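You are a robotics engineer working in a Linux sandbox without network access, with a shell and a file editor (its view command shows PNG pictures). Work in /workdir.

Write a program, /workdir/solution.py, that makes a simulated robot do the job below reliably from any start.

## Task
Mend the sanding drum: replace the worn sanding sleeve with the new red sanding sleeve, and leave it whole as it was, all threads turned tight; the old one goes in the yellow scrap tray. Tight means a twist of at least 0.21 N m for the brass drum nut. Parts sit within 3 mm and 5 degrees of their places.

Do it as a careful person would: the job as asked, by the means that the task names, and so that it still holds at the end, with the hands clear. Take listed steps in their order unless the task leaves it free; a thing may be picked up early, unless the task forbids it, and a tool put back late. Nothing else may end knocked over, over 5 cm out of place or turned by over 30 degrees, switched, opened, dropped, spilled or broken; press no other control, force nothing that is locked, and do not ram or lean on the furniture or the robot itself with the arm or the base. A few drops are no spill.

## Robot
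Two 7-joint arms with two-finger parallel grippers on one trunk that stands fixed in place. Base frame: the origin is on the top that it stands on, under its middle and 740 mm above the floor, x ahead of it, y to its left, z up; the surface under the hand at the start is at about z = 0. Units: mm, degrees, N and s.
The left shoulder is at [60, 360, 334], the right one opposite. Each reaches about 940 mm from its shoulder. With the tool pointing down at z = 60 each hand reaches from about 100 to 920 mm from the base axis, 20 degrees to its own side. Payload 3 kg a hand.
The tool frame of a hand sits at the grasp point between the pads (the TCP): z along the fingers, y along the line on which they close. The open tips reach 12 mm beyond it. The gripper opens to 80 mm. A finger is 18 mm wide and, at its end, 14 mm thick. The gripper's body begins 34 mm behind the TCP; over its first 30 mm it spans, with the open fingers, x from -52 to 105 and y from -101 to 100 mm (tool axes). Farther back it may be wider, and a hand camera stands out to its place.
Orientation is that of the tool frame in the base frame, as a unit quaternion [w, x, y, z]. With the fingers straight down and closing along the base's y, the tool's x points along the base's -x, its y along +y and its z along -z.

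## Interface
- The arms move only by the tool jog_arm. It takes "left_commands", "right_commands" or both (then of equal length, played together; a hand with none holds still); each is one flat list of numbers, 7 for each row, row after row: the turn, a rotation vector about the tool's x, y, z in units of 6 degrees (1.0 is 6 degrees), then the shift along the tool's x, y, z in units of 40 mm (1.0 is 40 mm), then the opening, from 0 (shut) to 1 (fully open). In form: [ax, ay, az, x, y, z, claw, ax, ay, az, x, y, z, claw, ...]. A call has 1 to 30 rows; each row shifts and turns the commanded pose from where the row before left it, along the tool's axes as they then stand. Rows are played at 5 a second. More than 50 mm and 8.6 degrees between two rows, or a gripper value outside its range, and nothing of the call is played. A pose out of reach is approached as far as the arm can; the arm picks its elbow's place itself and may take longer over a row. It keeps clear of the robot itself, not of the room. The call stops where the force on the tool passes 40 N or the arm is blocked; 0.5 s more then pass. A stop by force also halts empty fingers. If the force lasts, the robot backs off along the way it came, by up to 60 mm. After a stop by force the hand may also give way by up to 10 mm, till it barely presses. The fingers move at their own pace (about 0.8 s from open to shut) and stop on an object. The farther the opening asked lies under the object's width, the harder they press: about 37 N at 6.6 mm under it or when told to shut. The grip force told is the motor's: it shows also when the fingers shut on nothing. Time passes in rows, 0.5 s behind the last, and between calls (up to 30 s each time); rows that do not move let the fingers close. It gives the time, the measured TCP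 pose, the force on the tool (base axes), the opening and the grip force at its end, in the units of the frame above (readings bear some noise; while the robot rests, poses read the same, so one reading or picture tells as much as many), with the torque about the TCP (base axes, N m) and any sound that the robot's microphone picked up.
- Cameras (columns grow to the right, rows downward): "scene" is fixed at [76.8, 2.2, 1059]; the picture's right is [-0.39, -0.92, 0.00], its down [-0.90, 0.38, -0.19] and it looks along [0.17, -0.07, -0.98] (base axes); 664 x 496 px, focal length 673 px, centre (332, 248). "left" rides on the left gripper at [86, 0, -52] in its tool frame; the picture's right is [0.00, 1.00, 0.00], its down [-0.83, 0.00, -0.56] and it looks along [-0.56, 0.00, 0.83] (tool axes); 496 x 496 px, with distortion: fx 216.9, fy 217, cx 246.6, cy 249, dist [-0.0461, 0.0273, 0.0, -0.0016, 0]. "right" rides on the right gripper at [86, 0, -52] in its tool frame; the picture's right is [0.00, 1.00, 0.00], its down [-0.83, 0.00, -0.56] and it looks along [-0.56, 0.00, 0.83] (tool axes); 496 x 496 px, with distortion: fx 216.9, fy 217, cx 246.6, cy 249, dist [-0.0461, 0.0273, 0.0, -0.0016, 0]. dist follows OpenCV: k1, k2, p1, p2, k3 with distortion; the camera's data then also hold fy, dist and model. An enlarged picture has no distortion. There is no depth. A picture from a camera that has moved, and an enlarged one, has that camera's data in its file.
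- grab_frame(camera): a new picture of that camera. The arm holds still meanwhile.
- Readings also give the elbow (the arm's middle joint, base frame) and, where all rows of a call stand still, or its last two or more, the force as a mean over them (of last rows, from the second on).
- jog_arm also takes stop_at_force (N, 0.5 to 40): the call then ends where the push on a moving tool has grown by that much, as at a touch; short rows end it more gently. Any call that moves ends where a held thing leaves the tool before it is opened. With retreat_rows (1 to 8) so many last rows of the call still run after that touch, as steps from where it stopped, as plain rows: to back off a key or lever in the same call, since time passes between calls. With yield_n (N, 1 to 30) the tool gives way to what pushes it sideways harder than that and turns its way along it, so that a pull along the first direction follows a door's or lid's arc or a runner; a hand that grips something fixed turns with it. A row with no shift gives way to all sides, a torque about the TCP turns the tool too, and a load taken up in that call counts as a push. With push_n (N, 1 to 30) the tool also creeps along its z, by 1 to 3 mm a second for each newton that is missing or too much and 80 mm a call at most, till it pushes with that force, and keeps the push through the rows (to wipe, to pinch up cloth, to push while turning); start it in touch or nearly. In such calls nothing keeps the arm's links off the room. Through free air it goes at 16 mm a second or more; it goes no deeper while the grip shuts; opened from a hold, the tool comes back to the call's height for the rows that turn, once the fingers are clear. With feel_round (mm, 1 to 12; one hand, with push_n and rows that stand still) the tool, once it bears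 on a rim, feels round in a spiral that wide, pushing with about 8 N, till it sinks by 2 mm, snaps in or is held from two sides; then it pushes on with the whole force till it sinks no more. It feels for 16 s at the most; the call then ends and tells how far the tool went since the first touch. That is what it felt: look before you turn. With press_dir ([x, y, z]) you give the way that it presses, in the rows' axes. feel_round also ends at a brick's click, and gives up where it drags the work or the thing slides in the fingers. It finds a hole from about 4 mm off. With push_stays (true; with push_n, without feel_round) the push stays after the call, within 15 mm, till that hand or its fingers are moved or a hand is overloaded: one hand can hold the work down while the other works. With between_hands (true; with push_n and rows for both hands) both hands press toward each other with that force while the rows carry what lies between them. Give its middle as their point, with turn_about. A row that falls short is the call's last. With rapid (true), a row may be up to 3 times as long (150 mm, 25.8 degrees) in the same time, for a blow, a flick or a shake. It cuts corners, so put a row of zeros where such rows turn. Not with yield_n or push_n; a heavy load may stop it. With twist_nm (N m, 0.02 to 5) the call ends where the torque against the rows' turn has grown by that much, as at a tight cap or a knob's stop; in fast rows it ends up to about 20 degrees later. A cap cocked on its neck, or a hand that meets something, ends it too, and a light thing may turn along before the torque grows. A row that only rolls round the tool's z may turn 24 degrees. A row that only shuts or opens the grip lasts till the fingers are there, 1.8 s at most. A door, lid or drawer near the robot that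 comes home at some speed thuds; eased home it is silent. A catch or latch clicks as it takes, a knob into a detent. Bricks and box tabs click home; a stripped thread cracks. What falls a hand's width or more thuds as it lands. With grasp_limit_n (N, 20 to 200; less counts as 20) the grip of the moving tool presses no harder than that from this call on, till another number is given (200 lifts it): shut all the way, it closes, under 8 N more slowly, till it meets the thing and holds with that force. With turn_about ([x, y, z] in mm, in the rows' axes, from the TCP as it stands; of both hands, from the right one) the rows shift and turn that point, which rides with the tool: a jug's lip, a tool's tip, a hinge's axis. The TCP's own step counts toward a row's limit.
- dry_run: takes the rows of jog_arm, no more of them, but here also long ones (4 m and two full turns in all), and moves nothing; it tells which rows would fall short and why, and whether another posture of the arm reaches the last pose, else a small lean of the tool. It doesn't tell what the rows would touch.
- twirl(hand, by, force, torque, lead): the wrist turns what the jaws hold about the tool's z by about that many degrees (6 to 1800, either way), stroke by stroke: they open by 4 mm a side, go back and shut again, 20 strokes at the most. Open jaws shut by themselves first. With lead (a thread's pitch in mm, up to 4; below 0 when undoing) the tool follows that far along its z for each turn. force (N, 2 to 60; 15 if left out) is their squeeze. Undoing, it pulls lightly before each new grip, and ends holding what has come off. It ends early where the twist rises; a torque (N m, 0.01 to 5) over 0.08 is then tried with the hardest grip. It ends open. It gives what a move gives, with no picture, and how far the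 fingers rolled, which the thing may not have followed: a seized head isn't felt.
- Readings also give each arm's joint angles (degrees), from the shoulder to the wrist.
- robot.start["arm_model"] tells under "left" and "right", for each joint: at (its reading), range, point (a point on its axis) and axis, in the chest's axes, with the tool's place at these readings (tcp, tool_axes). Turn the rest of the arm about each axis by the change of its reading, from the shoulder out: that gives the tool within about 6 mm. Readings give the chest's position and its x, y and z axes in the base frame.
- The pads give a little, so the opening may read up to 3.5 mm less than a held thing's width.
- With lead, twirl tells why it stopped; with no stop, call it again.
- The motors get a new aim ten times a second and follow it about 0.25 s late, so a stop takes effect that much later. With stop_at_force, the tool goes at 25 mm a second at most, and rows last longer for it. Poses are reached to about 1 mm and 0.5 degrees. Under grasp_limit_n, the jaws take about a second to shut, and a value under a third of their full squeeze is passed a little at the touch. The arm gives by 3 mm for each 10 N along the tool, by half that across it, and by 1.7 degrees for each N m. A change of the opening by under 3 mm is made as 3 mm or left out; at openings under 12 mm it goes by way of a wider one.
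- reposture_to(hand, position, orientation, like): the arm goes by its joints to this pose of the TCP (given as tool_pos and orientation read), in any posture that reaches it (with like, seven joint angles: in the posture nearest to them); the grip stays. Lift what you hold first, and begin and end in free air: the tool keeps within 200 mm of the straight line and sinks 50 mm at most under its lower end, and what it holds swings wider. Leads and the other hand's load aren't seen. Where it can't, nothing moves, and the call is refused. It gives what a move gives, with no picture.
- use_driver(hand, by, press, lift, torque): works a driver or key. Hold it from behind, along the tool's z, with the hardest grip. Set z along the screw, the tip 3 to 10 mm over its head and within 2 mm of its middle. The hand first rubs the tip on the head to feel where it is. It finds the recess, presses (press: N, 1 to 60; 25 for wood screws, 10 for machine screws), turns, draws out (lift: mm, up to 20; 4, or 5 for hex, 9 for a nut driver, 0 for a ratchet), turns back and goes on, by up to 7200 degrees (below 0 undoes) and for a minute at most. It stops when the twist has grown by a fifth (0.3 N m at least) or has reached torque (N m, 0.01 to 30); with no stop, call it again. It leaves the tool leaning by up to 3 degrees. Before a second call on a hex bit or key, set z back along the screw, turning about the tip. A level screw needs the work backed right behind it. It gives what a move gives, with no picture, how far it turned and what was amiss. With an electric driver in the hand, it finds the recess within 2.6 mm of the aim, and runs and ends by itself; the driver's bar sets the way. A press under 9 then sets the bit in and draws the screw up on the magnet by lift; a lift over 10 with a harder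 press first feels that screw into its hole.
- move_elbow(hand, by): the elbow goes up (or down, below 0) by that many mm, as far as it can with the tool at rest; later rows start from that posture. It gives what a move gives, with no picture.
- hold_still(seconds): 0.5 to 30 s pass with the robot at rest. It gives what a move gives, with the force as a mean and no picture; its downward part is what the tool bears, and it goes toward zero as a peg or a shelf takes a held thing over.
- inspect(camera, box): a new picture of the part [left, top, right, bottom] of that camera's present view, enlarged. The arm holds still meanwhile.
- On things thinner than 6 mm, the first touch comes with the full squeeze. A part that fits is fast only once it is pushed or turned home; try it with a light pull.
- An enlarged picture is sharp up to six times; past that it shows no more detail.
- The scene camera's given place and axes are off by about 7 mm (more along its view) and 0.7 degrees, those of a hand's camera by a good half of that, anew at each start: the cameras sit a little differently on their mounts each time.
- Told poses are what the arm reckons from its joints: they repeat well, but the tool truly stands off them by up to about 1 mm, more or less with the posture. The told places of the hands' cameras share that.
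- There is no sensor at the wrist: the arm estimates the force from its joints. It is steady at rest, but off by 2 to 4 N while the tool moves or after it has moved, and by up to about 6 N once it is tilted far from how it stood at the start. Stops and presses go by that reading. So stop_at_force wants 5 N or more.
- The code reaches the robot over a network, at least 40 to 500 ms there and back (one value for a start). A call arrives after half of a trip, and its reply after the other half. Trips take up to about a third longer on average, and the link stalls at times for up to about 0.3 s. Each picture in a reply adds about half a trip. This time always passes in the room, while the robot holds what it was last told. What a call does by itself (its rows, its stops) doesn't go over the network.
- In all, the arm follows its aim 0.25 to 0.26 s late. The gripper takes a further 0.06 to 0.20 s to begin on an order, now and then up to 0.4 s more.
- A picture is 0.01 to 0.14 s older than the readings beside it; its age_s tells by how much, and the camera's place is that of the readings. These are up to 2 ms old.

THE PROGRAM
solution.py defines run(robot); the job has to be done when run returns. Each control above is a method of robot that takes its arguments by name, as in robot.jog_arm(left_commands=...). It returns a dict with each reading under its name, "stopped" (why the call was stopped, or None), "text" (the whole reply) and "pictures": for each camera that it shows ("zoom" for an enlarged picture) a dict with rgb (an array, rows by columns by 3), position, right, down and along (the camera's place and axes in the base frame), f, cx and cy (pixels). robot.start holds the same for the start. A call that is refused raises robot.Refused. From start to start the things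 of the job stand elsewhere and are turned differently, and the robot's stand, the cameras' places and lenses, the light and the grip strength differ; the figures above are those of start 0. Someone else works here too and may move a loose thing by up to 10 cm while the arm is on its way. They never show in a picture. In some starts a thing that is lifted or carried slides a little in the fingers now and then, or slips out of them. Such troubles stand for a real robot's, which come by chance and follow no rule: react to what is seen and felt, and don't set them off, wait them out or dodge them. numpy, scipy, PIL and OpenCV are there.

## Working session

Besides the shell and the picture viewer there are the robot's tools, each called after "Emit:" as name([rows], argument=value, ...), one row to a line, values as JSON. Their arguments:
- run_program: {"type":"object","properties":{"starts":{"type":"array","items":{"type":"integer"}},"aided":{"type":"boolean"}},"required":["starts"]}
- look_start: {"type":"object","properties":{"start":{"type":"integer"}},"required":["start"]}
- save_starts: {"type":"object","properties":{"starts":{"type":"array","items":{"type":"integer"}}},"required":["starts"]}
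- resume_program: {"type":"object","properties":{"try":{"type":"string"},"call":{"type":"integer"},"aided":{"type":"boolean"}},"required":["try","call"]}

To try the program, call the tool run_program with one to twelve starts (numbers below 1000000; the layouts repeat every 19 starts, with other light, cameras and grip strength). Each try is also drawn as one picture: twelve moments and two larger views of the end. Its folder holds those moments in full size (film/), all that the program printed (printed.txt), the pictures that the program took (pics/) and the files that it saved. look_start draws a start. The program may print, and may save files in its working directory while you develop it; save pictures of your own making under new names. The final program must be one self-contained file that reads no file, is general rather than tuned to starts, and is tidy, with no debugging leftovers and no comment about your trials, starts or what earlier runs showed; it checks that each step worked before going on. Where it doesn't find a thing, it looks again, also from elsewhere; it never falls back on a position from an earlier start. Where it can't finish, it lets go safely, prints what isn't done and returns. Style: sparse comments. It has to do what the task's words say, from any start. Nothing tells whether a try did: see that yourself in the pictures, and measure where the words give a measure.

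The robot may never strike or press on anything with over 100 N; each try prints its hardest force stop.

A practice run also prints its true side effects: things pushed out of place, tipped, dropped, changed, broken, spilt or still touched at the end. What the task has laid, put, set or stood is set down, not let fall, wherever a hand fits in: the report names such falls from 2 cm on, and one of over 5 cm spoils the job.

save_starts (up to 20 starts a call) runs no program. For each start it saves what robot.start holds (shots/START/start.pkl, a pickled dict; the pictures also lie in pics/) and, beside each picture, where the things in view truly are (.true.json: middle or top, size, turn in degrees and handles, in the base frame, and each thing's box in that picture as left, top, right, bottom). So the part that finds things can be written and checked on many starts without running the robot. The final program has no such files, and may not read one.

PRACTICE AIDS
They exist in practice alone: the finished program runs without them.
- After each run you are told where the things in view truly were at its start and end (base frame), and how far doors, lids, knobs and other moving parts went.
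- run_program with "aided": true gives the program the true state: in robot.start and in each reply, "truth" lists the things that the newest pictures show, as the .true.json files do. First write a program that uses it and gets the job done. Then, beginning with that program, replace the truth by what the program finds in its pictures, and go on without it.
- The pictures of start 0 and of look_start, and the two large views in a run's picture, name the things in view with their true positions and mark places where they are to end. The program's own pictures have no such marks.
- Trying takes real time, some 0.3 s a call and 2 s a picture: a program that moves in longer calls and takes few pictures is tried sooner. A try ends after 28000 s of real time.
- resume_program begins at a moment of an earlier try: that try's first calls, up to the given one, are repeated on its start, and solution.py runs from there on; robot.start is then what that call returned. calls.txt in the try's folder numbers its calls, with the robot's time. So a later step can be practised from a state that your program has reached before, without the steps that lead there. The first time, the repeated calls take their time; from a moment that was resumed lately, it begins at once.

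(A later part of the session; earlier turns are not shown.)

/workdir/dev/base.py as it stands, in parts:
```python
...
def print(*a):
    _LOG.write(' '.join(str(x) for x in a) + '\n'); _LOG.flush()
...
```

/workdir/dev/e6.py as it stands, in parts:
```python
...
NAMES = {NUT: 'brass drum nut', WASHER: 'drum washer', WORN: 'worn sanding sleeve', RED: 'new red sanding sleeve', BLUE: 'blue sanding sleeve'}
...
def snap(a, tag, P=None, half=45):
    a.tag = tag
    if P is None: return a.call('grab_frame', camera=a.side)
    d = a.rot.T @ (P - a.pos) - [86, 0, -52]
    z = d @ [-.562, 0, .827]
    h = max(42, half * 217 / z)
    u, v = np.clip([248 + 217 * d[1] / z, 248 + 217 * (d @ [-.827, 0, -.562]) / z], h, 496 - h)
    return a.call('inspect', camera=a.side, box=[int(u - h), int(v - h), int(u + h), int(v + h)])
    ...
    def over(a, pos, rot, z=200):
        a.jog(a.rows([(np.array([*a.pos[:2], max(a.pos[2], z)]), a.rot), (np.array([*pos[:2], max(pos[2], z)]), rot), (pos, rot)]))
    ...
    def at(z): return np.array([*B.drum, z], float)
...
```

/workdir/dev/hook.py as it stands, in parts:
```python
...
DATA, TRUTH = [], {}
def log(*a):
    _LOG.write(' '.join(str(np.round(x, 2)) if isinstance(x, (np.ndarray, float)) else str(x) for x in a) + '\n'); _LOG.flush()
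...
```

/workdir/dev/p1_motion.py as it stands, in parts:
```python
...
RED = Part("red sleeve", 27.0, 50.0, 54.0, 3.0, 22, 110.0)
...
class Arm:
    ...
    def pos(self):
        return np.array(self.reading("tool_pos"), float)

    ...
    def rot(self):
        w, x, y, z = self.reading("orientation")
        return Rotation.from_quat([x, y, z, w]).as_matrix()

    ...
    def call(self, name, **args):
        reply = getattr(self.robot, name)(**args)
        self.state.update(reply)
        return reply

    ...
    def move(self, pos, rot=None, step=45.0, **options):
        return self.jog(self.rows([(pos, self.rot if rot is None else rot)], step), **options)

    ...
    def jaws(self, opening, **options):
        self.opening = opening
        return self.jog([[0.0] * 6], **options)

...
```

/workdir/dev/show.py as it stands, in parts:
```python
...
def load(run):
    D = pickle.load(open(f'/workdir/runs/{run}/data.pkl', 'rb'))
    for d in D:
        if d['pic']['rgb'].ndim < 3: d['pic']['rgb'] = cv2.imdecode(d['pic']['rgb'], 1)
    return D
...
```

```bash
cd /workdir; grep '^#' runs/009_start0/log.txt | cut -c1-200; cat dev/e6.py; cat dev/e7.py
```

```text
# start yaw -119.07 q7 -52.3 Mz 0.07 ff 0.0 nut -154.0 [123.0, 140.0] []
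# shut yaw -119.07 q7 -52.3 Mz 0.17 ff 36.3 nut -154.0 [123.0, 140.0] []
# roll yaw -119.9 q7 -53.1 Mz 0.27 ff 36.9 nut -155.0 [123.0, 140.0] []
# roll yaw -121.43 q7 -54.5 Mz 0.5 ff 37.6 nut -156.0 [123.0, 140.0] []
# roll yaw -122.87 q7 -56.0 Mz 0.37 ff 36.5 nut -157.0 [123.0, 140.0] []
# hold yaw -123.28 q7 -56.3 Mz 0.22 ff 37.0 nut -158.0 [123.0, 140.0] []
# open yaw -123.79 q7 -56.8 Mz 0.06 ff 0.1 nut -158.0 [123.0, 140.0] []
# shut yaw -123.79 q7 -56.8 Mz -0.02 ff 37.2 nut -158.0 [123.0, 140.0] []
# roll yaw -124.05 q7 -57.1 Mz 0.43 ff 36.7 nut -158.0 [123.0, 140.0] []
# roll yaw -125.74 q7 -58.7 Mz 0.43 ff 36.7 nut -159.0 [123.0, 140.0] []
# roll yaw -127.02 q7 -59.9 Mz 0.7 ff 36.9 nut -161.0 [123.0, 140.0] []
# roll yaw -128.41 q7 -61.2 Mz 0.69 ff 36.9 nut -162.0 [123.0, 140.0] []
# roll yaw -129.95 q7 -62.7 Mz 0.69 ff 36.6 nut -162.0 [123.0, 140.0] []
# hold yaw -130.56 q7 -63.3 Mz 0.33 ff 36.8 nut -162.0 [123.0, 140.0] []
# open yaw -131.07 q7 -63.8 Mz -0.02 ff 0.0 nut -162.0 [123.0, 140.0] []
# shut yaw -131.07 q7 -63.8 Mz 0.03 ff 37.1 nut -162.0 [123.0, 140.0] []
# roll yaw -131.48 q7 -64.2 Mz 0.64 ff 37.0 nut -163.0 [123.0, 140.0] []
# roll yaw -133.08 q7 -65.7 Mz 0.7 ff 37.0 nut -163.0 [123.0, 140.0] []
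# roll yaw -134.61 q7 -67.2 Mz 0.59 ff 37.2 nut -163.0 [123.0, 140.0] []
# roll yaw -136.21 q7 -68.7 Mz 0.48 ff 36.7 nut -163.0 [123.0, 140.0] []
# roll yaw -137.8 q7 -70.2 Mz 0.7 ff 36.4 nut -164.0 [123.0, 140.0] []
# roll yaw -139.29 q7 -71.6 Mz 0.66 ff 36.9 nut -164.0 [123.0, 140.0] []
# roll yaw -140.85 q7 -73.2 Mz 0.5 ff 36.6 nut -164.0 [123.0, 140.0] []
# roll yaw -142.44 q7 -74.7 Mz 0.33 ff 37.4 nut -164.0 [123.0, 140.0] []
# hold yaw -142.66 q7 -74.9 Mz 0.46 ff 36.8 nut -164.0 [123.0, 140.0] []
# open yaw -142.8 q7 -75.0 Mz 0.1 ff 0.1 nut -164.0 [123.0, 140.0] []
# shut yaw -142.8 q7 -75.0 Mz 0.09 ff 36.9 nut -164.0 [123.0, 140.0] []
# roll yaw -143.64 q7 -75.9 Mz 0.57 ff 37.3 nut -164.0 [123.0, 140.0] []
# roll yaw -145.56 q7 -77.6 Mz 0.53 ff 37.0 nut -164.0 [123.0, 140.0] []
# roll yaw -146.9 q7 -79.0 Mz 0.5 ff 36.8 nut -164.0 [123.0, 140.0] []
# roll yaw -148.31 q7 -80.3 Mz 0.51 ff 37.3 nut -165.0 [123.0, 140.0] []
# roll yaw -149.73 q7 -81.7 Mz 0.43 ff 37.2 nut -165.0 [123.0, 140.0] []
# roll yaw -150.57 q7 -82.5 Mz 0.73 ff 36.8 nut -165.0 [123.0, 140.0] []
# roll yaw -152.34 q7 -84.0 Mz 0.82 ff 36.6 nut -166.0 [123.0, 140.0] []
# roll yaw -153.76 q7 -85.5 Mz 0.8 ff 37.3 nut -167.0 [123.0, 140.0] []
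# roll yaw -155.4 q7 -87.0 Mz 0.84 ff 37.0 nut -167.0 [123.0, 140.0] []
# roll yaw -156.93 q7 -88.2 Mz 0.89 ff 36.7 nut -168.0 [123.0, 140.0] []
# roll yaw -158.21 q7 -89.7 Mz 0.82 ff 36.2 nut -168.0 [123.0, 140.0] []
# roll yaw -159.96 q7 -91.5 Mz 0.7 ff 36.4 nut -169.0 [123.0, 140.0] []
# roll yaw -161.36 q7 -92.7 Mz 0.71 ff 36.9 nut -169.0 [123.0, 140.0] []
# roll yaw -163.2 q7 -94.4 Mz 0.65 ff 37.3 nut -169.0 [123.0, 140.0] []
# hold yaw -163.67 q7 -94.7 Mz 0.23 ff 36.5 nut -170.0 [123.0, 140.0] []
# open yaw -164.13 q7 -95.2 Mz 0.06 ff 0.2 nut -170.0 [123.0, 140.0] []
BLUE = Part("blue sleeve", 27.0, 50.0, 54.0, 3.0, 22, 110.0)
NAMES = {NUT: 'brass drum nut', WASHER: 'drum washer', WORN: 'worn sanding sleeve', RED: 'new red sanding sleeve', BLUE: 'blue sanding sleeve'}
def true_pose(part):
    t = TRUTH[NAMES[part]]
    a = turn([0, -t['tilt'], 0]) @ UP if (part is RED and t['tilt'] > 8) else UP
    return Pose(np.array(t['centre']) + a * part.height / 2 + ([0, 0, .3] if part is NUT else 0), a)
def snap(a, tag, P=None, half=45):
    a.tag = tag
    if P is None: return a.call('grab_frame', camera=a.side)
    d = a.rot.T @ (P - a.pos) - [86, 0, -52]
    z = d @ [-.562, 0, .827]
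    h = max(42, half * 217 / z)
    u, v = np.clip([248 + 217 * d[1] / z, 248 + 217 * (d @ [-.827, 0, -.562]) / z], h, 496 - h)
    return a.call('inspect', camera=a.side, box=[int(u - h), int(v - h), int(u + h), int(v + h)])
def run(robot):
    st = dict(robot.start)
    L, R = Arm(robot, 'left', st), Arm(robot, 'right', st)
    def rest(a):
        if a.pos[2] < 300: a.move(np.array([*a.pos[:2], max(a.pos[2], 200)]))
        a.move(np.array([470, 360 * a.sign, 400.]), down(0))
    def over(a, pos, rot, z=200):
        a.jog(a.rows([(np.array([*a.pos[:2], max(a.pos[2], z)]), a.rot), (np.array([*pos[:2], max(pos[2], z)]), rot), (pos, rot)]))
    L.move(np.array([260, 200, 400.]), down(0)); snap(L, 'survey'); rest(L)
    R.move(np.array([260, -130, 400.]), down(0)); snap(R, 'survey'); rest(R)
    B = Bench()
    B.drum = np.array(TRUTH['brass drum nut']['centre'][:2]); B.tray = np.array(TRUTH['yellow scrap tray']['centre'][:2])
    board = np.array(TRUTH['sanding drum board']['centre'][:2]); B.back_x = board[0] + 120
    B.loose = {RED: true_pose(RED), BLUE: true_pose(BLUE)}
    def spot(a, part):
        best = None
        for x in np.arange(-80, 81, 16):
            for y in np.arange(-270, 271, 18):
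                p = np.array([*(board + [x, y]), BOARD_Z + part.height - part.grip_depth])
                if not 340 < a.reach(p) < 680 or B.gap(p[None]) < part.radius + 5: continue
                for dy in range(-120, 121, 30):
                    yaw = a.easy_yaw(p) + dy
                    g = B.hand_gap(p, down(yaw), part.grip_width + 16)
                    sc = min(g, 25) - np.linalg.norm(p[:2] - B.drum) / 30 - abs(dy) / 100
                    if best is None or sc > best[0]: best = (sc, g, p, yaw)
        return best or (-99, -99, None, 0)
    opts = []
    for a in (L, R):
        s1 = spot(a, WASHER)
        if s1[2] is None: continue
        B.loose[WASHER] = upright(s1[2], 24); s2 = spot(a, NUT); del B.loose[WASHER]
        log(a.side, s1, s2)
        opts.append((min(s1[0], s2[0]), a, s1, s2))
    _, A, sw, sn = max(opts, key=lambda o: o[0])
    def at(z): return np.array([*B.drum, z], float)
    def grab(a, part, pose, rot, tag):
        g = pose.top - pose.axis * part.grip_depth
        a.opening = min(80, part.grip_width + 22)
        over(a, g - rot[:, 2] * 45, rot)
        snap(a, tag + ' look', pose.top - pose.axis * part.height / 2, 60)
        now = true_pose(part)
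        if np.linalg.norm(now.top - pose.top) > 3:
            log('MOVED part', part.name, pose.top, now.top); return grab(a, part, now, rot, tag)
        a.move(g - rot[:, 2] * 18, rot); a.move(g, rot, step=4, stop_at_force=8); a.settle(g, rot)
        a.jaws(0, grasp_limit_n=part.squeeze)
    def carry(a, part, pos, rot, tag, z=200):
        a.move(a.pos + [0, 0, 25], step=6)
        a.move(np.array([*a.pos[:2], z]), step=20)
        snap(a, tag + ' lifted', a.pos + a.rot[:, 2] * 15, 55)
        over(a, pos, rot, z)
        snap(a, tag + ' held', a.pos + a.rot[:, 2] * 15, 55)
    def park(a, part, p, rot, tag, z=200):
        carry(a, part, p + [0, 0, 15], rot, tag, z)
        a.move(p - [0, 0, 5], rot, step=2, stop_at_force=6)
        a.jaws(min(80, part.grip_width + 16)); a.move(a.pos + [0, 0, 60]); snap(a, tag + ' parked', p, 60)
    def mount(a, part, tag, rot, gap, z=200):
        held = true_pose(part); off = a.rot.T @ (held.top - a.pos); off[:2] = 0
        carry(a, part, at(STUD_TOP_Z + part.height + 8), rot, tag, z)
        snap(a, tag + ' stud', at(125), 45)
        a.settle(at(STUD_TOP_Z + part.height + 4), rot)
        a.move(at(part.seat_z - part.grip_depth + gap), rot, step=2, stop_at_force=7)
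        snap(a, tag + ' mounted', at(120), 55)
    # nut off
    mid = A.easy_yaw(at(0))
    grab(A, NUT, true_pose(NUT), down(mid - 140), 'nut')
    for k in range(14):
        if k == 0:
            for _ in range(4): A.roll(-5)
            A.roll(-260)
        else: A.roll(-280)
        if k >= 6:
            z0 = A.pos
            if not A.move(z0 + [0, 0, 5], step=1, stop_at_force=8): break
            A.move(z0)
        A.jaws(40); A.roll(280)
        A.move(at(136 + (k + 1) * 280 / 360 * PITCH + .5), down(mid - 140)); A.jaws(0)
    park(A, NUT, sn[2], down(sn[3]), 'nut', 175)
    grab(A, WASHER, true_pose(WASHER), down(mid), 'washer')
    park(A, WASHER, sw[2], down(sw[3]), 'washer', 175)
    if A is L: rest(L)
    grab(R, WORN, true_pose(WORN), down(R.easy_yaw(at(0))), 'worn')
    t = np.array([*TRUTH['yellow scrap tray']['centre'][:2], 66.])
    park(R, WORN, t, down(R.easy_yaw(t)), 'worn', 205)
    rest(R)
    over(L, np.array([300, -40, 250.]), down(-90)); snap(L, 'red far')
    pose = true_pose(RED); c = []
    for pitch in (0, 15, -15, 30, -30, 45):
        for yaw in range(-240, 70, 15):
            rot = swing(UP, pose.axis) @ down(yaw) @ turn([0, pitch, 0])
            g = pose.top - pose.axis * 3
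            gap = B.hand_gap(g, rot, 76, RED)
            if gap > 4: c.append((abs(pitch) - min(gap, 15) + abs(yaw - L.easy_yaw(g)) / 30, pitch, yaw, rot))
    for sc, pitch, yaw, rot in sorted(c, key=lambda o: o[0]):
        pre = g - rot[:, 2] * 45
        if L.can_follow([(np.array([*pre[:2], 200]), rot), (pre, rot), (g, rot), (np.array([*g[:2], 205]), rot)]): break
    else: log('no grasp'); return
    log('red grasp', pitch, yaw)
    grab(L, RED, pose, rot, 'red')
    mount(L, RED, 'red', down(L.easy_yaw(at(0))) @ turn([0, pitch, 0]), 2, 205)
    L.jaws(76); L.move(L.pos + [0, 0, 70]); snap(L, 'red seated', at(110), 55)
    if A is R: rest(L)
    grab(A, WASHER, true_pose(WASHER), down(sw[3]), 'washer2')
    mount(A, WASHER, 'washer2', down(mid), -3, 175)
    A.jaws(40); A.move(A.pos + [0, 0, 50]); snap(A, 'washer seated', at(123), 45)
    grab(A, NUT, true_pose(NUT), down(sn[3]), 'nut2')
    mount(A, NUT, 'nut2', down(mid + 140), 0, 175)
    for k in range(14):
        z = A.pos[2]
        stop = A.roll(280, step=23 if k < 7 else 8, twist_nm=0.2)
        if stop: break
        A.jaws(40); A.roll(-280)
        A.move(at(true_pose(NUT).top[2] - 5), down(mid + 140)); A.jaws(0)
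    A.call('hold_still', seconds=0.5)
    A.jaws(40); A.call('hold_still', seconds=0.5)
    A.move(A.pos + [0, 0, 50]); snap(A, 'nut seated', at(135), 45)
    rest(A)
def run(robot):
    st = dict(robot.start); st.setdefault('arm_model', {'left': {'point': [[60, 360, 0]]}, 'right': {'point': [[60, -360, 0]]}})
    A = Arm(robot, 'left', st); A.opening = 76
    A.call('hold_still', seconds=0.5)
    def at(z): return np.array([316, -39, z], float)
    def ff(): log('   finger force', A.reading('finger_force'))
    A.jaws(52.5); A.call('hold_still', seconds=1); ff()
    A.move(np.array([*A.pos[:2], 205]), step=20); ff()
    rot = down(A.easy_yaw(at(0)))
    A.move(at(200), rot)
    for i in range(6):
        A.jog([[0, 0, 0, 0.0005, 0, 0]])
    for i in range(4):
        A.jog([[0, 0, 0, 0, 0, 0.025]])
    A.move(at(165), rot, step=4, stop_at_force=7); ff()
    for z in (158, 154, 150, 140, 130, 120, 110):
        A.move(at(z), rot, step=2, stop_at_force=12); ff()
    A.jaws(76); A.move(A.pos + [0, 0, 70])
    # washer and nut by truth
    for p, z, w in ((np.array([342.6, -181, 27.8]), 127, 20), (np.array([358, 88, 25.]), 140, 30)):
        A.opening = w + 20
        A.move(np.array([*p[:2], 180]), down(-80)); A.move(p + [0, 0, 15]); A.move(p, step=3, stop_at_force=8); A.jaws(0, grasp_limit_n=200)
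        A.move(np.array([*p[:2], 180])); A.move(at(165), rot); A.move(at(z), rot, step=2, stop_at_force=7)
        if w == 20: A.jaws(40); A.move(at(180))
    for k in range(5):
        A.call('twirl', hand='left', by=720, force=20, torque=0.3, lead=1.25)
        log(A.state['text'][-260:])
        if 'stopped' in A.state['text']: break
```

```bash
cd /workdir; cat dev/show.py; python3 - <<'E'
import pickle
for r in ('007_start0','007_start7','007_start12'):
    D=pickle.load(open(f'runs/{r}/data.pkl','rb'))
    print(r,[(i,d['tag']) for i,d in enumerate(D)])
D=pickle.load(open('runs/005_start1/data.pkl','rb'))
print([(i,d['tag'],d['side'][0]) for i,d in enumerate(D)]); print(D[0].keys(), D[0]['pic'].keys()); print({k:v for k,v in D[0]['pic'].items() if k!='rgb'})
print(D[0]['truth'] if not isinstance(D[0]['truth'],list) else D[0]['truth'][:3])
E
python3 dev/show.py "007_start0:0,1,2,3,4,5,6,7,8,9,10,11"
```

```text
import sys, pickle, cv2, numpy as np
def load(run):
    D = pickle.load(open(f'/workdir/runs/{run}/data.pkl', 'rb'))
    for d in D:
        if d['pic']['rgb'].ndim < 3: d['pic']['rgb'] = cv2.imdecode(d['pic']['rgb'], 1)
    return D
def sheet(items, out, cols=5, size=330):
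    ims = []
    for im, label in items:
        im = cv2.resize(np.ascontiguousarray(im[..., ::-1]), (size, size), interpolation=cv2.INTER_AREA)
        cv2.putText(im, label, (3, 12), 0, 0.42, (255, 0, 255), 1); ims.append(im)
    while len(ims) % cols: ims.append(np.zeros_like(ims[0]))
    cv2.imwrite(out, np.vstack([np.hstack(ims[i:i + cols]) for i in range(0, len(ims), cols)]))
if __name__ == '__main__':
    items = []
    for a in sys.argv[1:]:
        run, pat = a.split(':')
        for i, d in enumerate(load(run)):
            if (pat[0].isdigit() and str(i) in pat.split(',')) or (not pat[0].isdigit() and any(d['tag'].startswith(p) for p in pat.split(','))): items.append((d['pic']['rgb'], f"{run[4:]} {i} {d['tag']}"))
    sheet(items, '/workdir/pics/a.png', min(6, len(items)), 300 if len(items) > 6 else 496 if len(items) < 4 else 330)
007_start0 [(0, 'survey'), (1, 'survey'), (2, 'nut look'), (3, 'nut lifted'), (4, 'nut held'), (5, 'nut parked'), (6, 'washer look'), (7, 'washer lifted'), (8, 'washer held'), (9, 'washer parked'), (10, 'worn look'), (11, 'worn lifted'), (12, 'worn held'), (13, 'worn parked'), (14, 'red far'), (15, 'red look'), (16, 'red lifted'), (17, 'red held'), (18, 'red stud'), (19, 'red mounted'), (20, 'red seated'), (21, 'washer2 look'), (22, 'washer2 lifted'), (23, 'washer2 held'), (24, 'washer2 stud'), (25, 'washer2 mounted'), (26, 'washer seated'), (27, 'nut2 look'), (28, 'nut2 lifted'), (29, 'nut2 held'), (30, 'nut2 stud'), (31, 'nut2 mounted'), (32, 'nut seated')]
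007_start7 [(0, 'survey'), (1, 'survey'), (2, 'nut look'), (3, 'nut lifted'), (4, 'nut held'), (5, 'nut parked'), (6, 'washer look'), (7, 'washer lifted'), (8, 'washer held'), (9, 'washer parked'), (10, 'worn look'), (11, 'worn lifted'), (12, 'worn held'), (13, 'worn parked'), (14, 'red far'), (15, 'red look'), (16, 'red lifted'), (17, 'red held'), (18, 'red stud'), (19, 'red mounted'), (20, 'red seated'), (21, 'washer2 look'), (22, 'washer2 lifted'), (23, 'washer2 held'), (24, 'washer2 stud'), (25, 'washer2 mounted'), (26, 'washer seated'), (27, 'nut2 look'), (28, 'nut2 lifted'), (29, 'nut2 held'), (30, 'nut2 stud'), (31, 'nut2 mounted'), (32, 'nut seated')]
007_start12 [(0, 'survey'), (1, 'survey'), (2, 'nut look'), (3, 'nut lifted'), (4, 'nut held'), (5, 'nut parked'), (6, 'washer look'), (7, 'washer lifted'), (8, 'washer held'), (9, 'washer parked'), (10, 'worn look'), (11, 'worn lifted'), (12, 'worn held'), (13, 'worn parked'), (14, 'red far'), (15, 'red look'), (16, 'red lifted'), (17, 'red held'), (18, 'red stud'), (19, 'red mounted'), (20, 'red seated'), (21, 'washer2 look'), (22, 'washer2 lifted'), (23, 'washer2 held'), (24, 'washer2 stud'), (25, 'washer2 mounted'), (26, 'washer seated'), (27, 'nut2 look'), (28, 'nut2 lifted'), (29, 'nut2 held'), (30, 'nut2 stud'), (31, 'nut2 mounted'), (32, 'nut seated')]
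[(0, 'survey', 'r'), (1, 'cal', 'r'), (2, 'cal', 'r'), (3, 'cal', 'r'), (4, 'cal', 'r'), (5, 'cal', 'r'), (6, 'tray', 'r'), (7, 'survey', 'l'), (8, 'cal', 'l'), (9, 'cal', 'l'), (10, 'cal', 'l'), (11, 'cal', 'l'), (12, 'cal', 'l'), (13, 'red', 'l'), (14, 'red', 'l')]
dict_keys(['tag', 'side', 'p', 'R', 'pic', 'truth', 'width']) dict_keys(['position', 'right', 'down', 'along', 'f', 'cx', 'cy', 'fy', 'dist', 'model', 'age_s', 'rgb'])
{'position': array([ 204.4, -111.7,  422.2]), 'right': array([ 2.e-03,  1.e+00, -8.e-04]), 'down': array([ 0.8272, -0.0012,  0.5619]), 'along': array([ 0.5619, -0.0018, -0.8272]), 'f': 216.9, 'cx': 246.6, 'cy': 249.0, 'fy': 217.0, 'dist': array([-0.0461,  0.0273,  0.    , -0.0016,  0.    ]), 'model': 'radial', 'age_s': 0.048}
{'sanding drum': {'name': 'sanding drum', 'centre': [302.0, -120.0, 77.0], 'size': [182.0, 100.0, 129.0], 'yaw': -94.0, 'tilt': 0, 'foot_top_z': [12.0, 141.0]}, 'new red sanding sleeve': {'name': 'new red sanding sleeve', 'centre': [175.0, 22.0, 37.0], 'size': [54.0, 54.0, 50.0], 'yaw': 28.0, 'tilt': 0, 'foot_top_z': [12.0, 62.0]}, 'drum washer': {'name': 'drum washer', 'centre': [303.0, -109.0, 117.0], 'size': [54.0, 54.0, 12.0], 'yaw': -94.0, 'tilt': 0, 'foot_top_z': [111.0, 123.0]}, 'brass drum nut': {'name': 'brass drum nut', 'centre': [303.0, -109.0, 131.0], 'size': [30.0, 30.0, 17.0], 'yaw': -94.0, 'tilt': 0, 'foot_top_z': [123.0, 140.0]}, 'worn sanding sleeve': {'name': 'worn sanding sleeve', 'centre': [303.0, -109.0, 85.0], 'size': [54.0, 54.0, 50.0], 'yaw': -94.0, 'tilt': 0, 'foot_top_z': [60.0, 110.0]}, 'sanding drum leaflet': {'name': 'sanding drum leaflet', 'centre': [530.0, 71.0, 133.0], 'size': [420.0, 193.0, 265.0], 'yaw': -97.0, 'tilt': 0, 'foot_top_z': [0.0, 265.0]}, 'blue sanding sleeve': {'name': 'blue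 sanding sleeve', 'centre': [300.0, -270.0, 37.0], 'size': [54.0, 54.0, 50.0], 'yaw': -90.0, 'tilt': 0, 'foot_top_z': [12.0, 62.0]}, 'sanding drum board': {'name': 'sanding drum board', 'centre': [260.0, -20.0, 6.0], 'size': [620.0, 240.0, 12.0], 'yaw': -90.0, 'tilt': 0, 'foot_top_z': [0.0, 12.0]}, 'yellow scrap tray': {'name': 'yellow scrap tray', 'centre': [260.0, 205.0, 27.0], 'size': [130.0, 130.0, 30.0], 'yaw': -90.0, 'tilt': 0, 'foot_top_z': [12.0, 42.0]}}
```

View /workdir/pics/a.png

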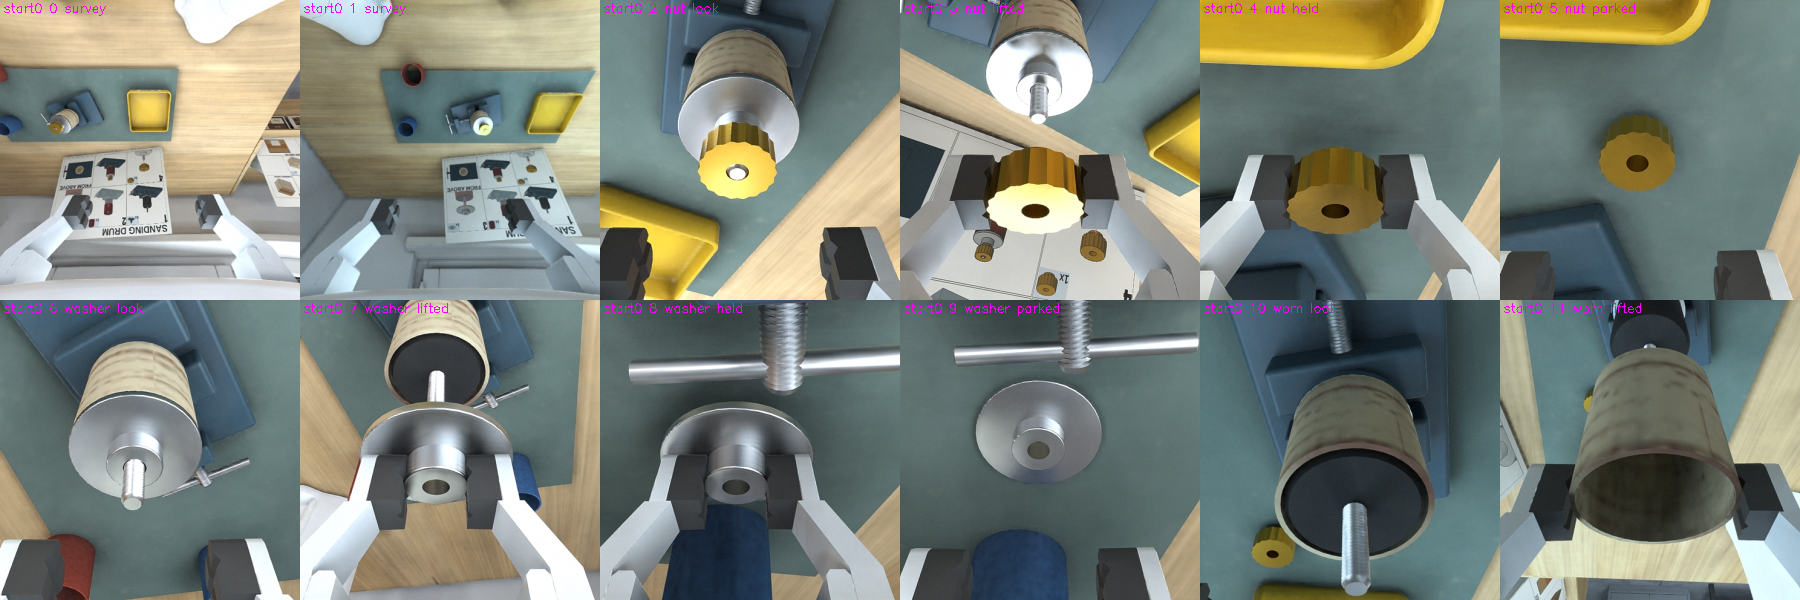

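```bash
cd /workdir; python3 dev/show.py "007_start0:13,14,15,16,17,18,19,20,24,25,26,32" "007_start12:14,15,16,17,18,19"
```

```text
(no output)
```

View /workdir/pics/a.png

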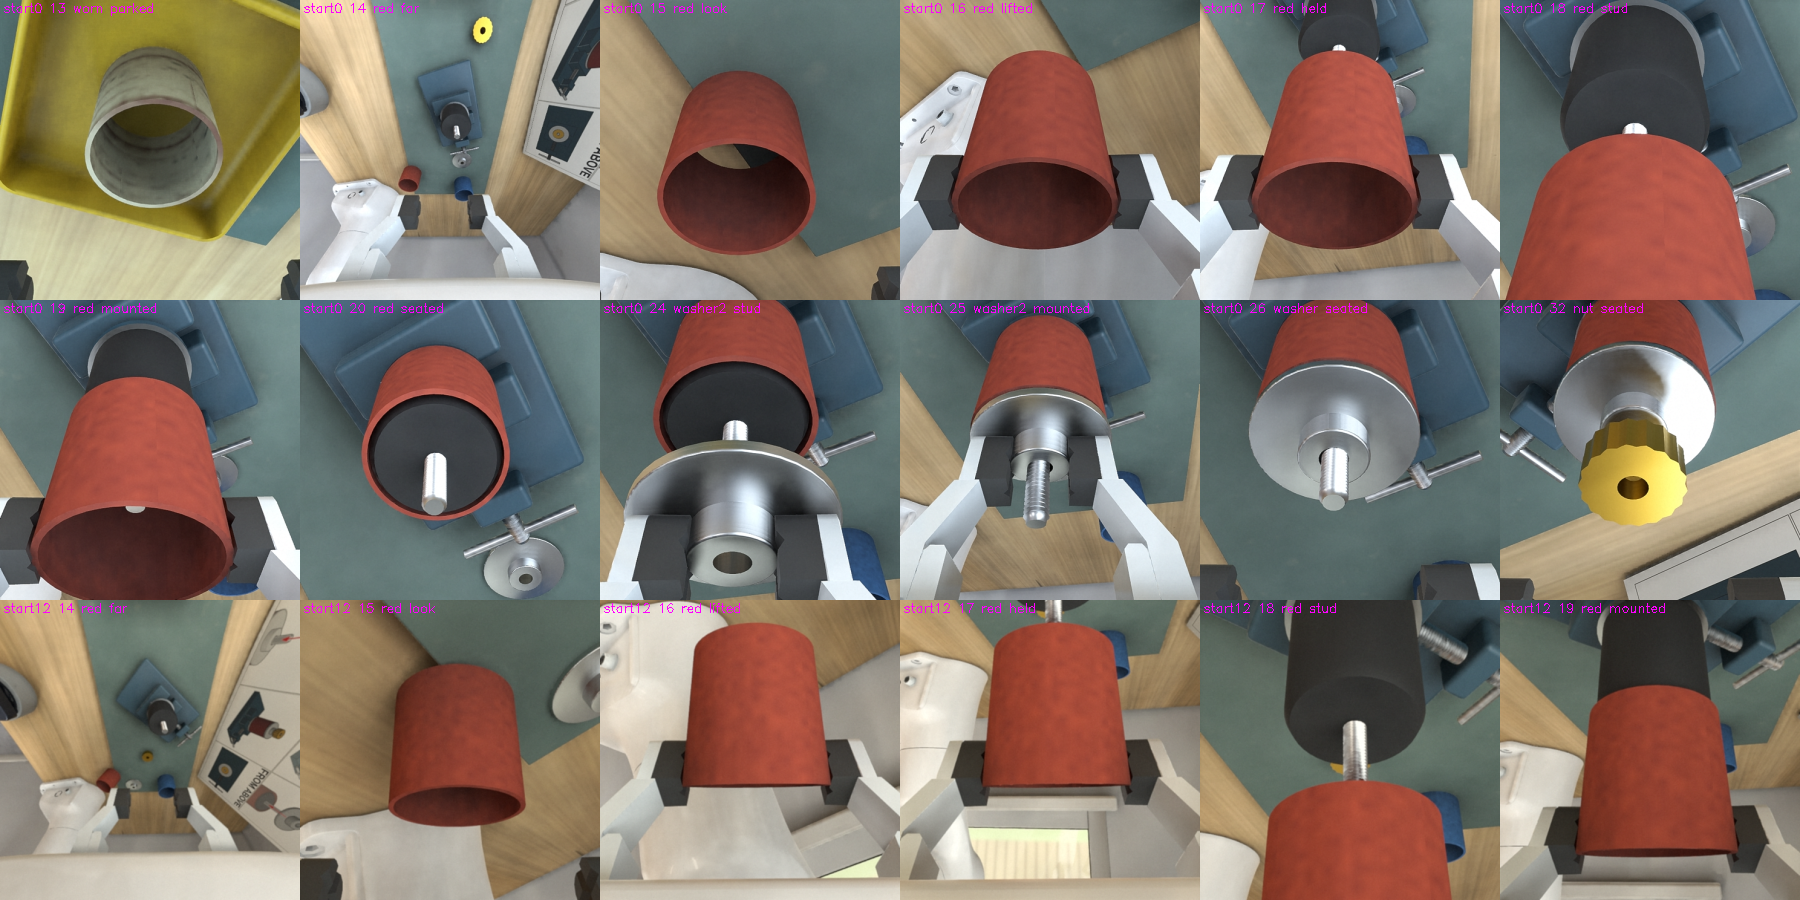

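```bash
cd /workdir; python3 - <<'E'
s=open('dev/e6.py').read()
s=s.replace("        a.jaws(0, grasp_limit_n=part.squeeze)\n","        a.jaws(52.5 if part is RED else 0, grasp_limit_n=part.squeeze)\n        a.call('hold_still', seconds=0.5); a.part = part; watch(a, 'grasp')\n")
s=s.replace("def run(robot):","""def watch(a, tag):
    t = TRUTH[NAMES[a.part]]
    log('#', a.part.name, tag, 'off', a.rot.T @ (np.array(t['centre']) - a.pos), 'tilt', t['tilt'], 'w', a.width, 'z', a.pos[2], 'c', t['centre'], 't', a.state['time'])
def run(robot):""",1)
s=s.replace("""        a.move(np.array([*a.pos[:2], z]), step=20)
        snap(a, tag + ' lifted', a.pos + a.rot[:, 2] * 15, 55)
        over(a, pos, rot, z)
""","""        watch(a, 'lift25')
        a.move(np.array([*a.pos[:2], z]), step=20); watch(a, 'up')
        if part is RED: a.move(np.array([300, -40, 230.])); watch(a, 'hub')
        over(a, pos, rot, z); watch(a, 'over')
""")
s=s.replace("""        snap(a, tag + ' stud', at(125), 45)
""","")
s=s.replace("""        snap(a, tag + ' mounted', at(120), 55)
""","""        watch(a, 'mounted')
""")
s=s.replace("a.move(p - [0, 0, 5], rot, step=2, stop_at_force=6)\n","a.move(p - [0, 0, 5], rot, step=2, stop_at_force=6); watch(a, 'down')\n")
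i=s.index("    for k in range(14):\n        z = A.pos[2]"); j=s.index("    A.call('hold_still', seconds=0.5)\n    A.jaws(40)")
s=s[:i]+s[j:]
open('dev/e9.py','w').write(s)
E
cat dev/p1_motion.py dev/p3_plan.py dev/e9.py dev/hook.py > solution.py; python3 -c "import ast;ast.parse(open('solution.py').read())"
```

```text
(no output)
```

Emit:
run_program(starts=[20,21,22,23,24,25,28,30,32,34,36,37], aided=true)

```text
start 20: the program ran to its end; ended at 284 s after 177 calls; force stops 0; side effects: none; picture: runs/010_start20/film.png
truly, at the start (base frame, mm): sanding drum middle [302.0, -120.0, 77.0], turned -94.0 degrees; new red sanding sleeve middle [175.0, 22.0, 37.0], turned 28.0 degrees; drum washer middle [303.0, -109.0, 117.0], turned -94.0 degrees; brass drum nut middle [303.0, -109.0, 131.0], turned -94.0 degrees; worn sanding sleeve middle [303.0, -109.0, 85.0], turned -94.0 degrees; yellow scrap tray top [260.0, 205.0, 16.0], turned -90.0 degrees; sanding drum leaflet middle [530.0, 71.0, 133.0], turned -97.0 degrees; blue sanding sleeve middle [300.0, -270.0, 37.0], turned -90.0 degrees; yellow scrap tray middle [260.0, 205.0, 27.0], turned -90.0 degrees
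truly, at the end (base frame, mm): sanding drum middle [302.0, -120.0, 77.0], turned -94.0 degrees; new red sanding sleeve middle [303.0, -109.0, 85.0], turned 10.0 degrees; drum washer middle [303.0, -109.0, 117.0], turned -94.0 degrees; brass drum nut middle [303.0, -109.0, 139.0], turned -22.0 degrees; worn sanding sleeve middle [259.0, 206.0, 41.0], turned -72.0 degrees; yellow scrap tray top [260.0, 205.0, 16.0], turned -90.0 degrees; blue sanding sleeve middle [300.0, -270.0, 37.0], turned -90.0 degrees; sanding drum leaflet middle [530.0, 71.0, 133.0], turned -97.0 degrees

start 21: the program ran to its end; ended at 334 s after 197 calls; force stops 0; side effects: none; picture: runs/010_start21/film.png
truly, at the start (base frame, mm): sanding drum middle [332.0, -27.0, 77.0], turned -104.0 degrees; new red sanding sleeve middle [175.0, -179.0, 33.0], turned 118.0 degrees; drum washer middle [335.0, -17.0, 117.0], turned -104.0 degrees; brass drum nut middle [335.0, -17.0, 131.0], turned -104.0 degrees; worn sanding sleeve middle [335.0, -17.0, 85.0], turned -104.0 degrees; yellow scrap tray top [310.0, 205.0, 16.0], turned -90.0 degrees; sanding drum leaflet middle [580.0, -5.0, 133.0], turned -99.0 degrees; blue sanding sleeve middle [350.0, -270.0, 37.0], turned -90.0 degrees
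truly, at the end (base frame, mm): sanding drum middle [332.0, -27.0, 77.0], turned -104.0 degrees; new red sanding sleeve middle [335.0, -16.0, 85.0], turned 140.0 degrees; drum washer middle [335.0, -16.0, 117.0], turned -105.0 degrees; brass drum nut middle [335.0, -17.0, 139.0], turned -23.0 degrees; worn sanding sleeve middle [310.0, 205.0, 41.0], turned -89.0 degrees; yellow scrap tray top [310.0, 205.0, 16.0], turned -90.0 degrees; blue sanding sleeve middle [350.0, -270.0, 37.0], turned -90.0 degrees; yellow scrap tray middle [310.0, 205.0, 27.0], turned -90.0 degrees

start 22: the program ran to its end; ended at 262 s after 180 calls; force stops 0; side effects: none; picture: runs/010_start22/film.png
truly, at the start (base frame, mm): sanding drum middle [320.0, -63.0, 77.0], turned -63.0 degrees; new red sanding sleeve middle [176.0, -122.0, 33.0], turned -118.0 degrees; drum washer middle [315.0, -54.0, 117.0], turned -63.0 degrees; brass drum nut middle [315.0, -54.0, 131.0], turned -63.0 degrees; worn sanding sleeve middle [315.0, -54.0, 85.0], turned -63.0 degrees; yellow scrap tray top [310.0, 205.0, 16.0], turned -90.0 degrees; sanding drum leaflet middle [566.0, 36.0, 133.0], turned -95.0 degrees; yellow scrap tray middle [310.0, 205.0, 27.0], turned -90.0 degrees; blue sanding sleeve middle [350.0, -270.0, 37.0], turned -90.0 degrees; sanding drum board middle [310.0, -20.0, 6.0], turned -90.0 degrees
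truly, at the end (base frame, mm): sanding drum middle [320.0, -64.0, 77.0], turned -63.0 degrees; new red sanding sleeve middle [316.0, -54.0, 85.0], turned -96.0 degrees; drum washer middle [316.0, -55.0, 117.0], turned -62.0 degrees; brass drum nut middle [315.0, -54.0, 139.0], turned 18.0 degrees; worn sanding sleeve middle [312.0, 204.0, 41.0], turned -48.0 degrees; yellow scrap tray top [310.0, 205.0, 16.0], turned -90.0 degrees; blue sanding sleeve middle [350.0, -270.0, 37.0], turned -90.0 degrees; yellow scrap tray middle [310.0, 205.0, 27.0], turned -90.0 degrees

start 23: the program ran to its end; ended at 305 s after 172 calls; force stops 0; side effects: none; picture: runs/010_start23/film.png
truly, at the start (base frame, mm): sanding drum middle [339.0, 1.0, 77.0], turned -105.0 degrees; new red sanding sleeve middle [289.0, -176.0, 37.0], turned 132.0 degrees; drum washer middle [342.0, 12.0, 117.0], turned -105.0 degrees; brass drum nut middle [342.0, 12.0, 131.0], turned -105.0 degrees; worn sanding sleeve middle [342.0, 12.0, 85.0], turned -105.0 degrees; yellow scrap tray top [310.0, 205.0, 16.0], turned -90.0 degrees; sanding drum leaflet middle [567.0, 119.0, 133.0], turned -86.0 degrees; yellow scrap tray middle [310.0, 205.0, 27.0], turned -90.0 degrees
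truly, at the end (base frame, mm): sanding drum middle [338.0, 2.0, 77.0], turned -105.0 degrees; new red sanding sleeve middle [341.0, 13.0, 85.0], turned 138.0 degrees; drum washer middle [263.0, -110.0, 18.0], turned -121.0 degrees; brass drum nut middle [352.0, 5.0, 126.0], turned -134.0 degrees; worn sanding sleeve middle [310.0, 204.0, 41.0], turned -92.0 degrees; yellow scrap tray top [310.0, 205.0, 16.0], turned -90.0 degrees; blue sanding sleeve middle [350.0, -270.0, 37.0], turned -90.0 degrees; sanding drum leaflet middle [567.0, 119.0, 133.0], turned -86.0 degrees; yellow scrap tray middle [310.0, 205.0, 27.0], turned -90.0 degrees

start 24: the program ran to its end; ended at 346 s after 179 calls; force stops 0; side effects: none; picture: runs/010_start24/film.png
truly, at the start (base frame, mm): sanding drum middle [272.0, 34.0, 77.0], turned -87.0 degrees; new red sanding sleeve middle [273.0, -181.0, 37.0], turned -56.0 degrees; drum washer middle [271.0, 45.0, 117.0], turned -87.0 degrees; brass drum nut middle [271.0, 45.0, 131.0], turned -87.0 degrees; worn sanding sleeve middle [271.0, 45.0, 85.0], turned -87.0 degrees; yellow scrap tray top [310.0, 205.0, 16.0], turned -90.0 degrees; sanding drum leaflet middle [563.0, -17.0, 133.0], turned -88.0 degrees; yellow scrap tray middle [310.0, 205.0, 27.0], turned -90.0 degrees
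truly, at the end (base frame, mm): sanding drum middle [272.0, 34.0, 77.0], turned -87.0 degrees; new red sanding sleeve middle [271.0, 45.0, 85.0], turned -37.0 degrees; drum washer middle [271.0, 46.0, 117.0], turned -78.0 degrees; brass drum nut middle [263.0, -127.0, 21.0], turned 49.0 degrees; worn sanding sleeve middle [309.0, 205.0, 41.0], turned -80.0 degrees; yellow scrap tray top [310.0, 205.0, 16.0], turned -90.0 degrees; blue sanding sleeve middle [350.0, -270.0, 37.0], turned -90.0 degrees; yellow scrap tray middle [310.0, 205.0, 27.0], turned -90.0 degrees

start 25: the program ran to its end; ended at 271 s after 179 calls; force stops 0; side effects: none; picture: runs/010_start25/film.png
truly, at the start (base frame, mm): sanding drum middle [236.0, 44.0, 77.0], turned -114.0 degrees; new red sanding sleeve middle [236.0, -129.0, 37.0], turned 110.0 degrees; drum washer middle [241.0, 54.0, 117.0], turned -114.0 degrees; brass drum nut middle [241.0, 54.0, 131.0], turned -114.0 degrees; worn sanding sleeve middle [241.0, 54.0, 85.0], turned -114.0 degrees; yellow scrap tray top [260.0, 255.0, 16.0], turned -90.0 degrees; sanding drum leaflet middle [533.0, 109.0, 133.0], turned -85.0 degrees; yellow scrap tray middle [260.0, 255.0, 27.0], turned -90.0 degrees
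truly, at the end (base frame, mm): sanding drum middle [237.0, 44.0, 77.0], turned -114.0 degrees; new red sanding sleeve middle [241.0, 54.0, 85.0], turned 126.0 degrees; drum washer middle [241.0, 54.0, 117.0], turned -115.0 degrees; brass drum nut middle [241.0, 54.0, 139.0], turned -22.0 degrees; worn sanding sleeve middle [261.0, 255.0, 41.0], turned -114.0 degrees; sanding drum leaflet middle [533.0, 109.0, 133.0], turned -85.0 degrees; blue sanding sleeve middle [300.0, -220.0, 37.0], turned -90.0 degrees; yellow scrap tray middle [260.0, 255.0, 27.0], turned -90.0 degrees

start 28: the program ran to its end; ended at 267 s after 175 calls; force stops 0; side effects: none; picture: runs/010_start28/film.png
truly, at the start (base frame, mm): sanding drum middle [240.0, 45.0, 77.0], turned -105.0 degrees; new red sanding sleeve middle [176.0, -184.0, 37.0], turned 21.0 degrees; drum washer middle [243.0, 55.0, 117.0], turned -105.0 degrees; brass drum nut middle [243.0, 55.0, 131.0], turned -105.0 degrees; worn sanding sleeve middle [243.0, 55.0, 85.0], turned -105.0 degrees; yellow scrap tray top [259.0, 252.0, 16.0], turned -90.0 degrees; sanding drum leaflet middle [524.0, -61.0, 133.0], turned -87.0 degrees; yellow scrap tray middle [259.0, 252.0, 27.0], turned -90.0 degrees; blue sanding sleeve middle [302.0, -223.0, 37.0], turned -90.0 degrees
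truly, at the end (base frame, mm): sanding drum middle [241.0, 45.0, 77.0], turned -106.0 degrees; new red sanding sleeve middle [244.0, 56.0, 85.0], turned 37.0 degrees; drum washer middle [244.0, 56.0, 117.0], turned -107.0 degrees; brass drum nut middle [244.0, 56.0, 139.0], turned -29.0 degrees; worn sanding sleeve middle [260.0, 253.0, 41.0], turned -100.0 degrees; yellow scrap tray top [259.0, 252.0, 16.0], turned -90.0 degrees; blue sanding sleeve middle [302.0, -223.0, 37.0], turned -90.0 degrees; sanding drum leaflet middle [524.0, -61.0, 133.0], turned -87.0 degrees; yellow scrap tray middle [259.0, 252.0, 27.0], turned -90.0 degrees

start 30: the program ran to its end; ended at 277 s after 177 calls; force stops 0; side effects: none; picture: runs/010_start30/film.png
truly, at the start (base frame, mm): sanding drum middle [337.0, 69.0, 77.0], turned -86.0 degrees; new red sanding sleeve middle [296.0, -76.0, 37.0], turned -180.0 degrees; drum washer middle [337.0, 80.0, 117.0], turned -86.0 degrees; brass drum nut middle [337.0, 80.0, 131.0], turned -86.0 degrees; worn sanding sleeve middle [337.0, 80.0, 85.0], turned -86.0 degrees; yellow scrap tray top [310.0, 255.0, 16.0], turned -90.0 degrees; sanding drum leaflet middle [588.0, 73.0, 133.0], turned -98.0 degrees; yellow scrap tray middle [310.0, 255.0, 27.0], turned -90.0 degrees
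truly, at the end (base frame, mm): sanding drum middle [337.0, 69.0, 77.0], turned -86.0 degrees; new red sanding sleeve middle [337.0, 79.0, 85.0], turned -165.0 degrees; drum washer middle [337.0, 80.0, 117.0], turned -86.0 degrees; brass drum nut middle [337.0, 80.0, 139.0], turned -26.0 degrees; worn sanding sleeve middle [310.0, 255.0, 41.0], turned -77.0 degrees; yellow scrap tray top [310.0, 255.0, 16.0], turned -90.0 degrees; blue sanding sleeve middle [350.0, -220.0, 37.0], turned -90.0 degrees; yellow scrap tray middle [310.0, 255.0, 27.0], turned -90.0 degrees; sanding drum leaflet middle [588.0, 73.0, 133.0], turned -98.0 degrees

start 32: the program ran to its end; ended at 298 s after 173 calls; force stops 0; side effects: none; picture: runs/010_start32/film.png
truly, at the start (base frame, mm): sanding drum middle [253.0, -46.0, 77.0], turned -77.0 degrees; new red sanding sleeve middle [187.0, -237.0, 37.0], turned -29.0 degrees; drum washer middle [251.0, -35.0, 117.0], turned -77.0 degrees; brass drum nut middle [251.0, -35.0, 131.0], turned -77.0 degrees; worn sanding sleeve middle [251.0, -35.0, 85.0], turned -77.0 degrees; sanding drum leaflet middle [535.0, -123.0, 133.0], turned -84.0 degrees; blue sanding sleeve middle [311.0, -265.0, 37.0], turned -88.0 degrees
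truly, at the end (base frame, mm): sanding drum middle [254.0, -45.0, 77.0], turned -77.0 degrees; new red sanding sleeve middle [251.0, -34.0, 85.0], turned -18.0 degrees; drum washer middle [252.0, -35.0, 117.0], turned -87.0 degrees; brass drum nut middle [251.0, -35.0, 139.0], turned -11.0 degrees; sanding drum leaflet middle [535.0, -123.0, 133.0], turned -84.0 degrees; blue sanding sleeve middle [311.0, -265.0, 37.0], turned -88.0 degrees

start 34: the program ran to its end; ended at 254 s after 170 calls; force stops 0; side effects: none; picture: runs/010_start34/film.png
truly, at the start (base frame, mm): sanding drum middle [336.0, -43.0, 77.0], turned -91.0 degrees; new red sanding sleeve middle [225.0, -126.0, 37.0], turned -121.0 degrees; drum washer middle [336.0, -32.0, 117.0], turned -91.0 degrees; brass drum nut middle [336.0, -32.0, 131.0], turned -91.0 degrees; worn sanding sleeve middle [336.0, -32.0, 85.0], turned -91.0 degrees; yellow scrap tray top [308.0, 176.0, 16.0], turned -89.0 degrees; sanding drum leaflet middle [590.0, -114.0, 133.0], turned -91.0 degrees; blue sanding sleeve middle [359.0, -298.0, 37.0], turned -89.0 degrees
truly, at the end (base frame, mm): sanding drum middle [336.0, -43.0, 77.0], turned -91.0 degrees; new red sanding sleeve middle [336.0, -32.0, 85.0], turned -101.0 degrees; drum washer middle [336.0, -32.0, 117.0], turned -91.0 degrees; brass drum nut middle [258.0, -185.0, 21.0], turned -120.0 degrees; worn sanding sleeve middle [308.0, 177.0, 41.0], turned -78.0 degrees; yellow scrap tray top [308.0, 176.0, 16.0], turned -89.0 degrees; blue sanding sleeve middle [359.0, -298.0, 37.0], turned -89.0 degrees; sanding drum leaflet middle [590.0, -114.0, 133.0], turned -91.0 degrees

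start 36: the program ran to its end; ended at 265 s after 240 calls; force stops 4, the hardest at 59 N; side effects: none; picture: runs/010_start36/film.png
truly, at the start (base frame, mm): sanding drum middle [326.0, -40.0, 77.0], turned -69.0 degrees; new red sanding sleeve middle [177.0, -243.0, 34.0], turned -20.0 degrees; drum washer middle [322.0, -29.0, 117.0], turned -69.0 degrees; brass drum nut middle [322.0, -29.0, 131.0], turned -69.0 degrees; worn sanding sleeve middle [322.0, -29.0, 85.0], turned -69.0 degrees; yellow scrap tray top [310.0, 205.0, 16.0], turned -90.0 degrees; blue sanding sleeve middle [350.0, -270.0, 37.0], turned -90.0 degrees; sanding drum leaflet middle [565.0, -60.0, 133.0], turned -87.0 degrees; sanding drum board middle [310.0, -20.0, 6.0], turned -90.0 degrees
truly, at the end (base frame, mm): sanding drum middle [332.0, -40.0, 77.0], turned -70.0 degrees; new red sanding sleeve middle [336.0, -30.0, 125.0], turned 8.0 degrees; drum washer middle [247.0, -49.0, 18.0], turned -78.0 degrees; brass drum nut middle [346.0, -34.0, 127.0], turned 168.0 degrees; worn sanding sleeve middle [311.0, 205.0, 41.0], turned -54.0 degrees; yellow scrap tray top [310.0, 205.0, 16.0], turned -90.0 degrees; blue sanding sleeve middle [350.0, -270.0, 37.0], turned -90.0 degrees; yellow scrap tray middle [310.0, 205.0, 27.0], turned -90.0 degrees; sanding drum leaflet middle [565.0, -60.0, 133.0], turned -87.0 degrees

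start 37: the program ran to its end; ended at 278 s after 177 calls; force stops 0; side effects: none; picture: runs/010_start37/film.png
truly, at the start (base frame, mm): sanding drum middle [268.0, 19.0, 77.0], turned -98.0 degrees; new red sanding sleeve middle [268.0, -159.0, 37.0], turned -177.0 degrees; drum washer middle [269.0, 30.0, 117.0], turned -98.0 degrees; brass drum nut middle [269.0, 30.0, 131.0], turned -98.0 degrees; worn sanding sleeve middle [269.0, 30.0, 85.0], turned -98.0 degrees; yellow scrap tray top [310.0, 205.0, 16.0], turned -90.0 degrees; sanding drum leaflet middle [577.0, -96.0, 133.0], turned -90.0 degrees; yellow scrap tray middle [310.0, 205.0, 27.0], turned -90.0 degrees; blue sanding sleeve middle [350.0, -270.0, 37.0], turned -90.0 degrees
truly, at the end (base frame, mm): sanding drum middle [268.0, 19.0, 77.0], turned -98.0 degrees; new red sanding sleeve middle [269.0, 30.0, 85.0], turned -164.0 degrees; drum washer middle [269.0, 30.0, 117.0], turned -97.0 degrees; brass drum nut middle [269.0, 30.0, 139.0], turned -27.0 degrees; worn sanding sleeve middle [311.0, 206.0, 41.0], turned -94.0 degrees; yellow scrap tray top [310.0, 205.0, 16.0], turned -90.0 degrees; blue sanding sleeve middle [350.0, -270.0, 37.0], turned -90.0 degrees; sanding drum leaflet middle [577.0, -96.0, 133.0], turned -90.0 degrees; yellow scrap tray middle [310.0, 205.0, 27.0], turned -90.0 degrees
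```

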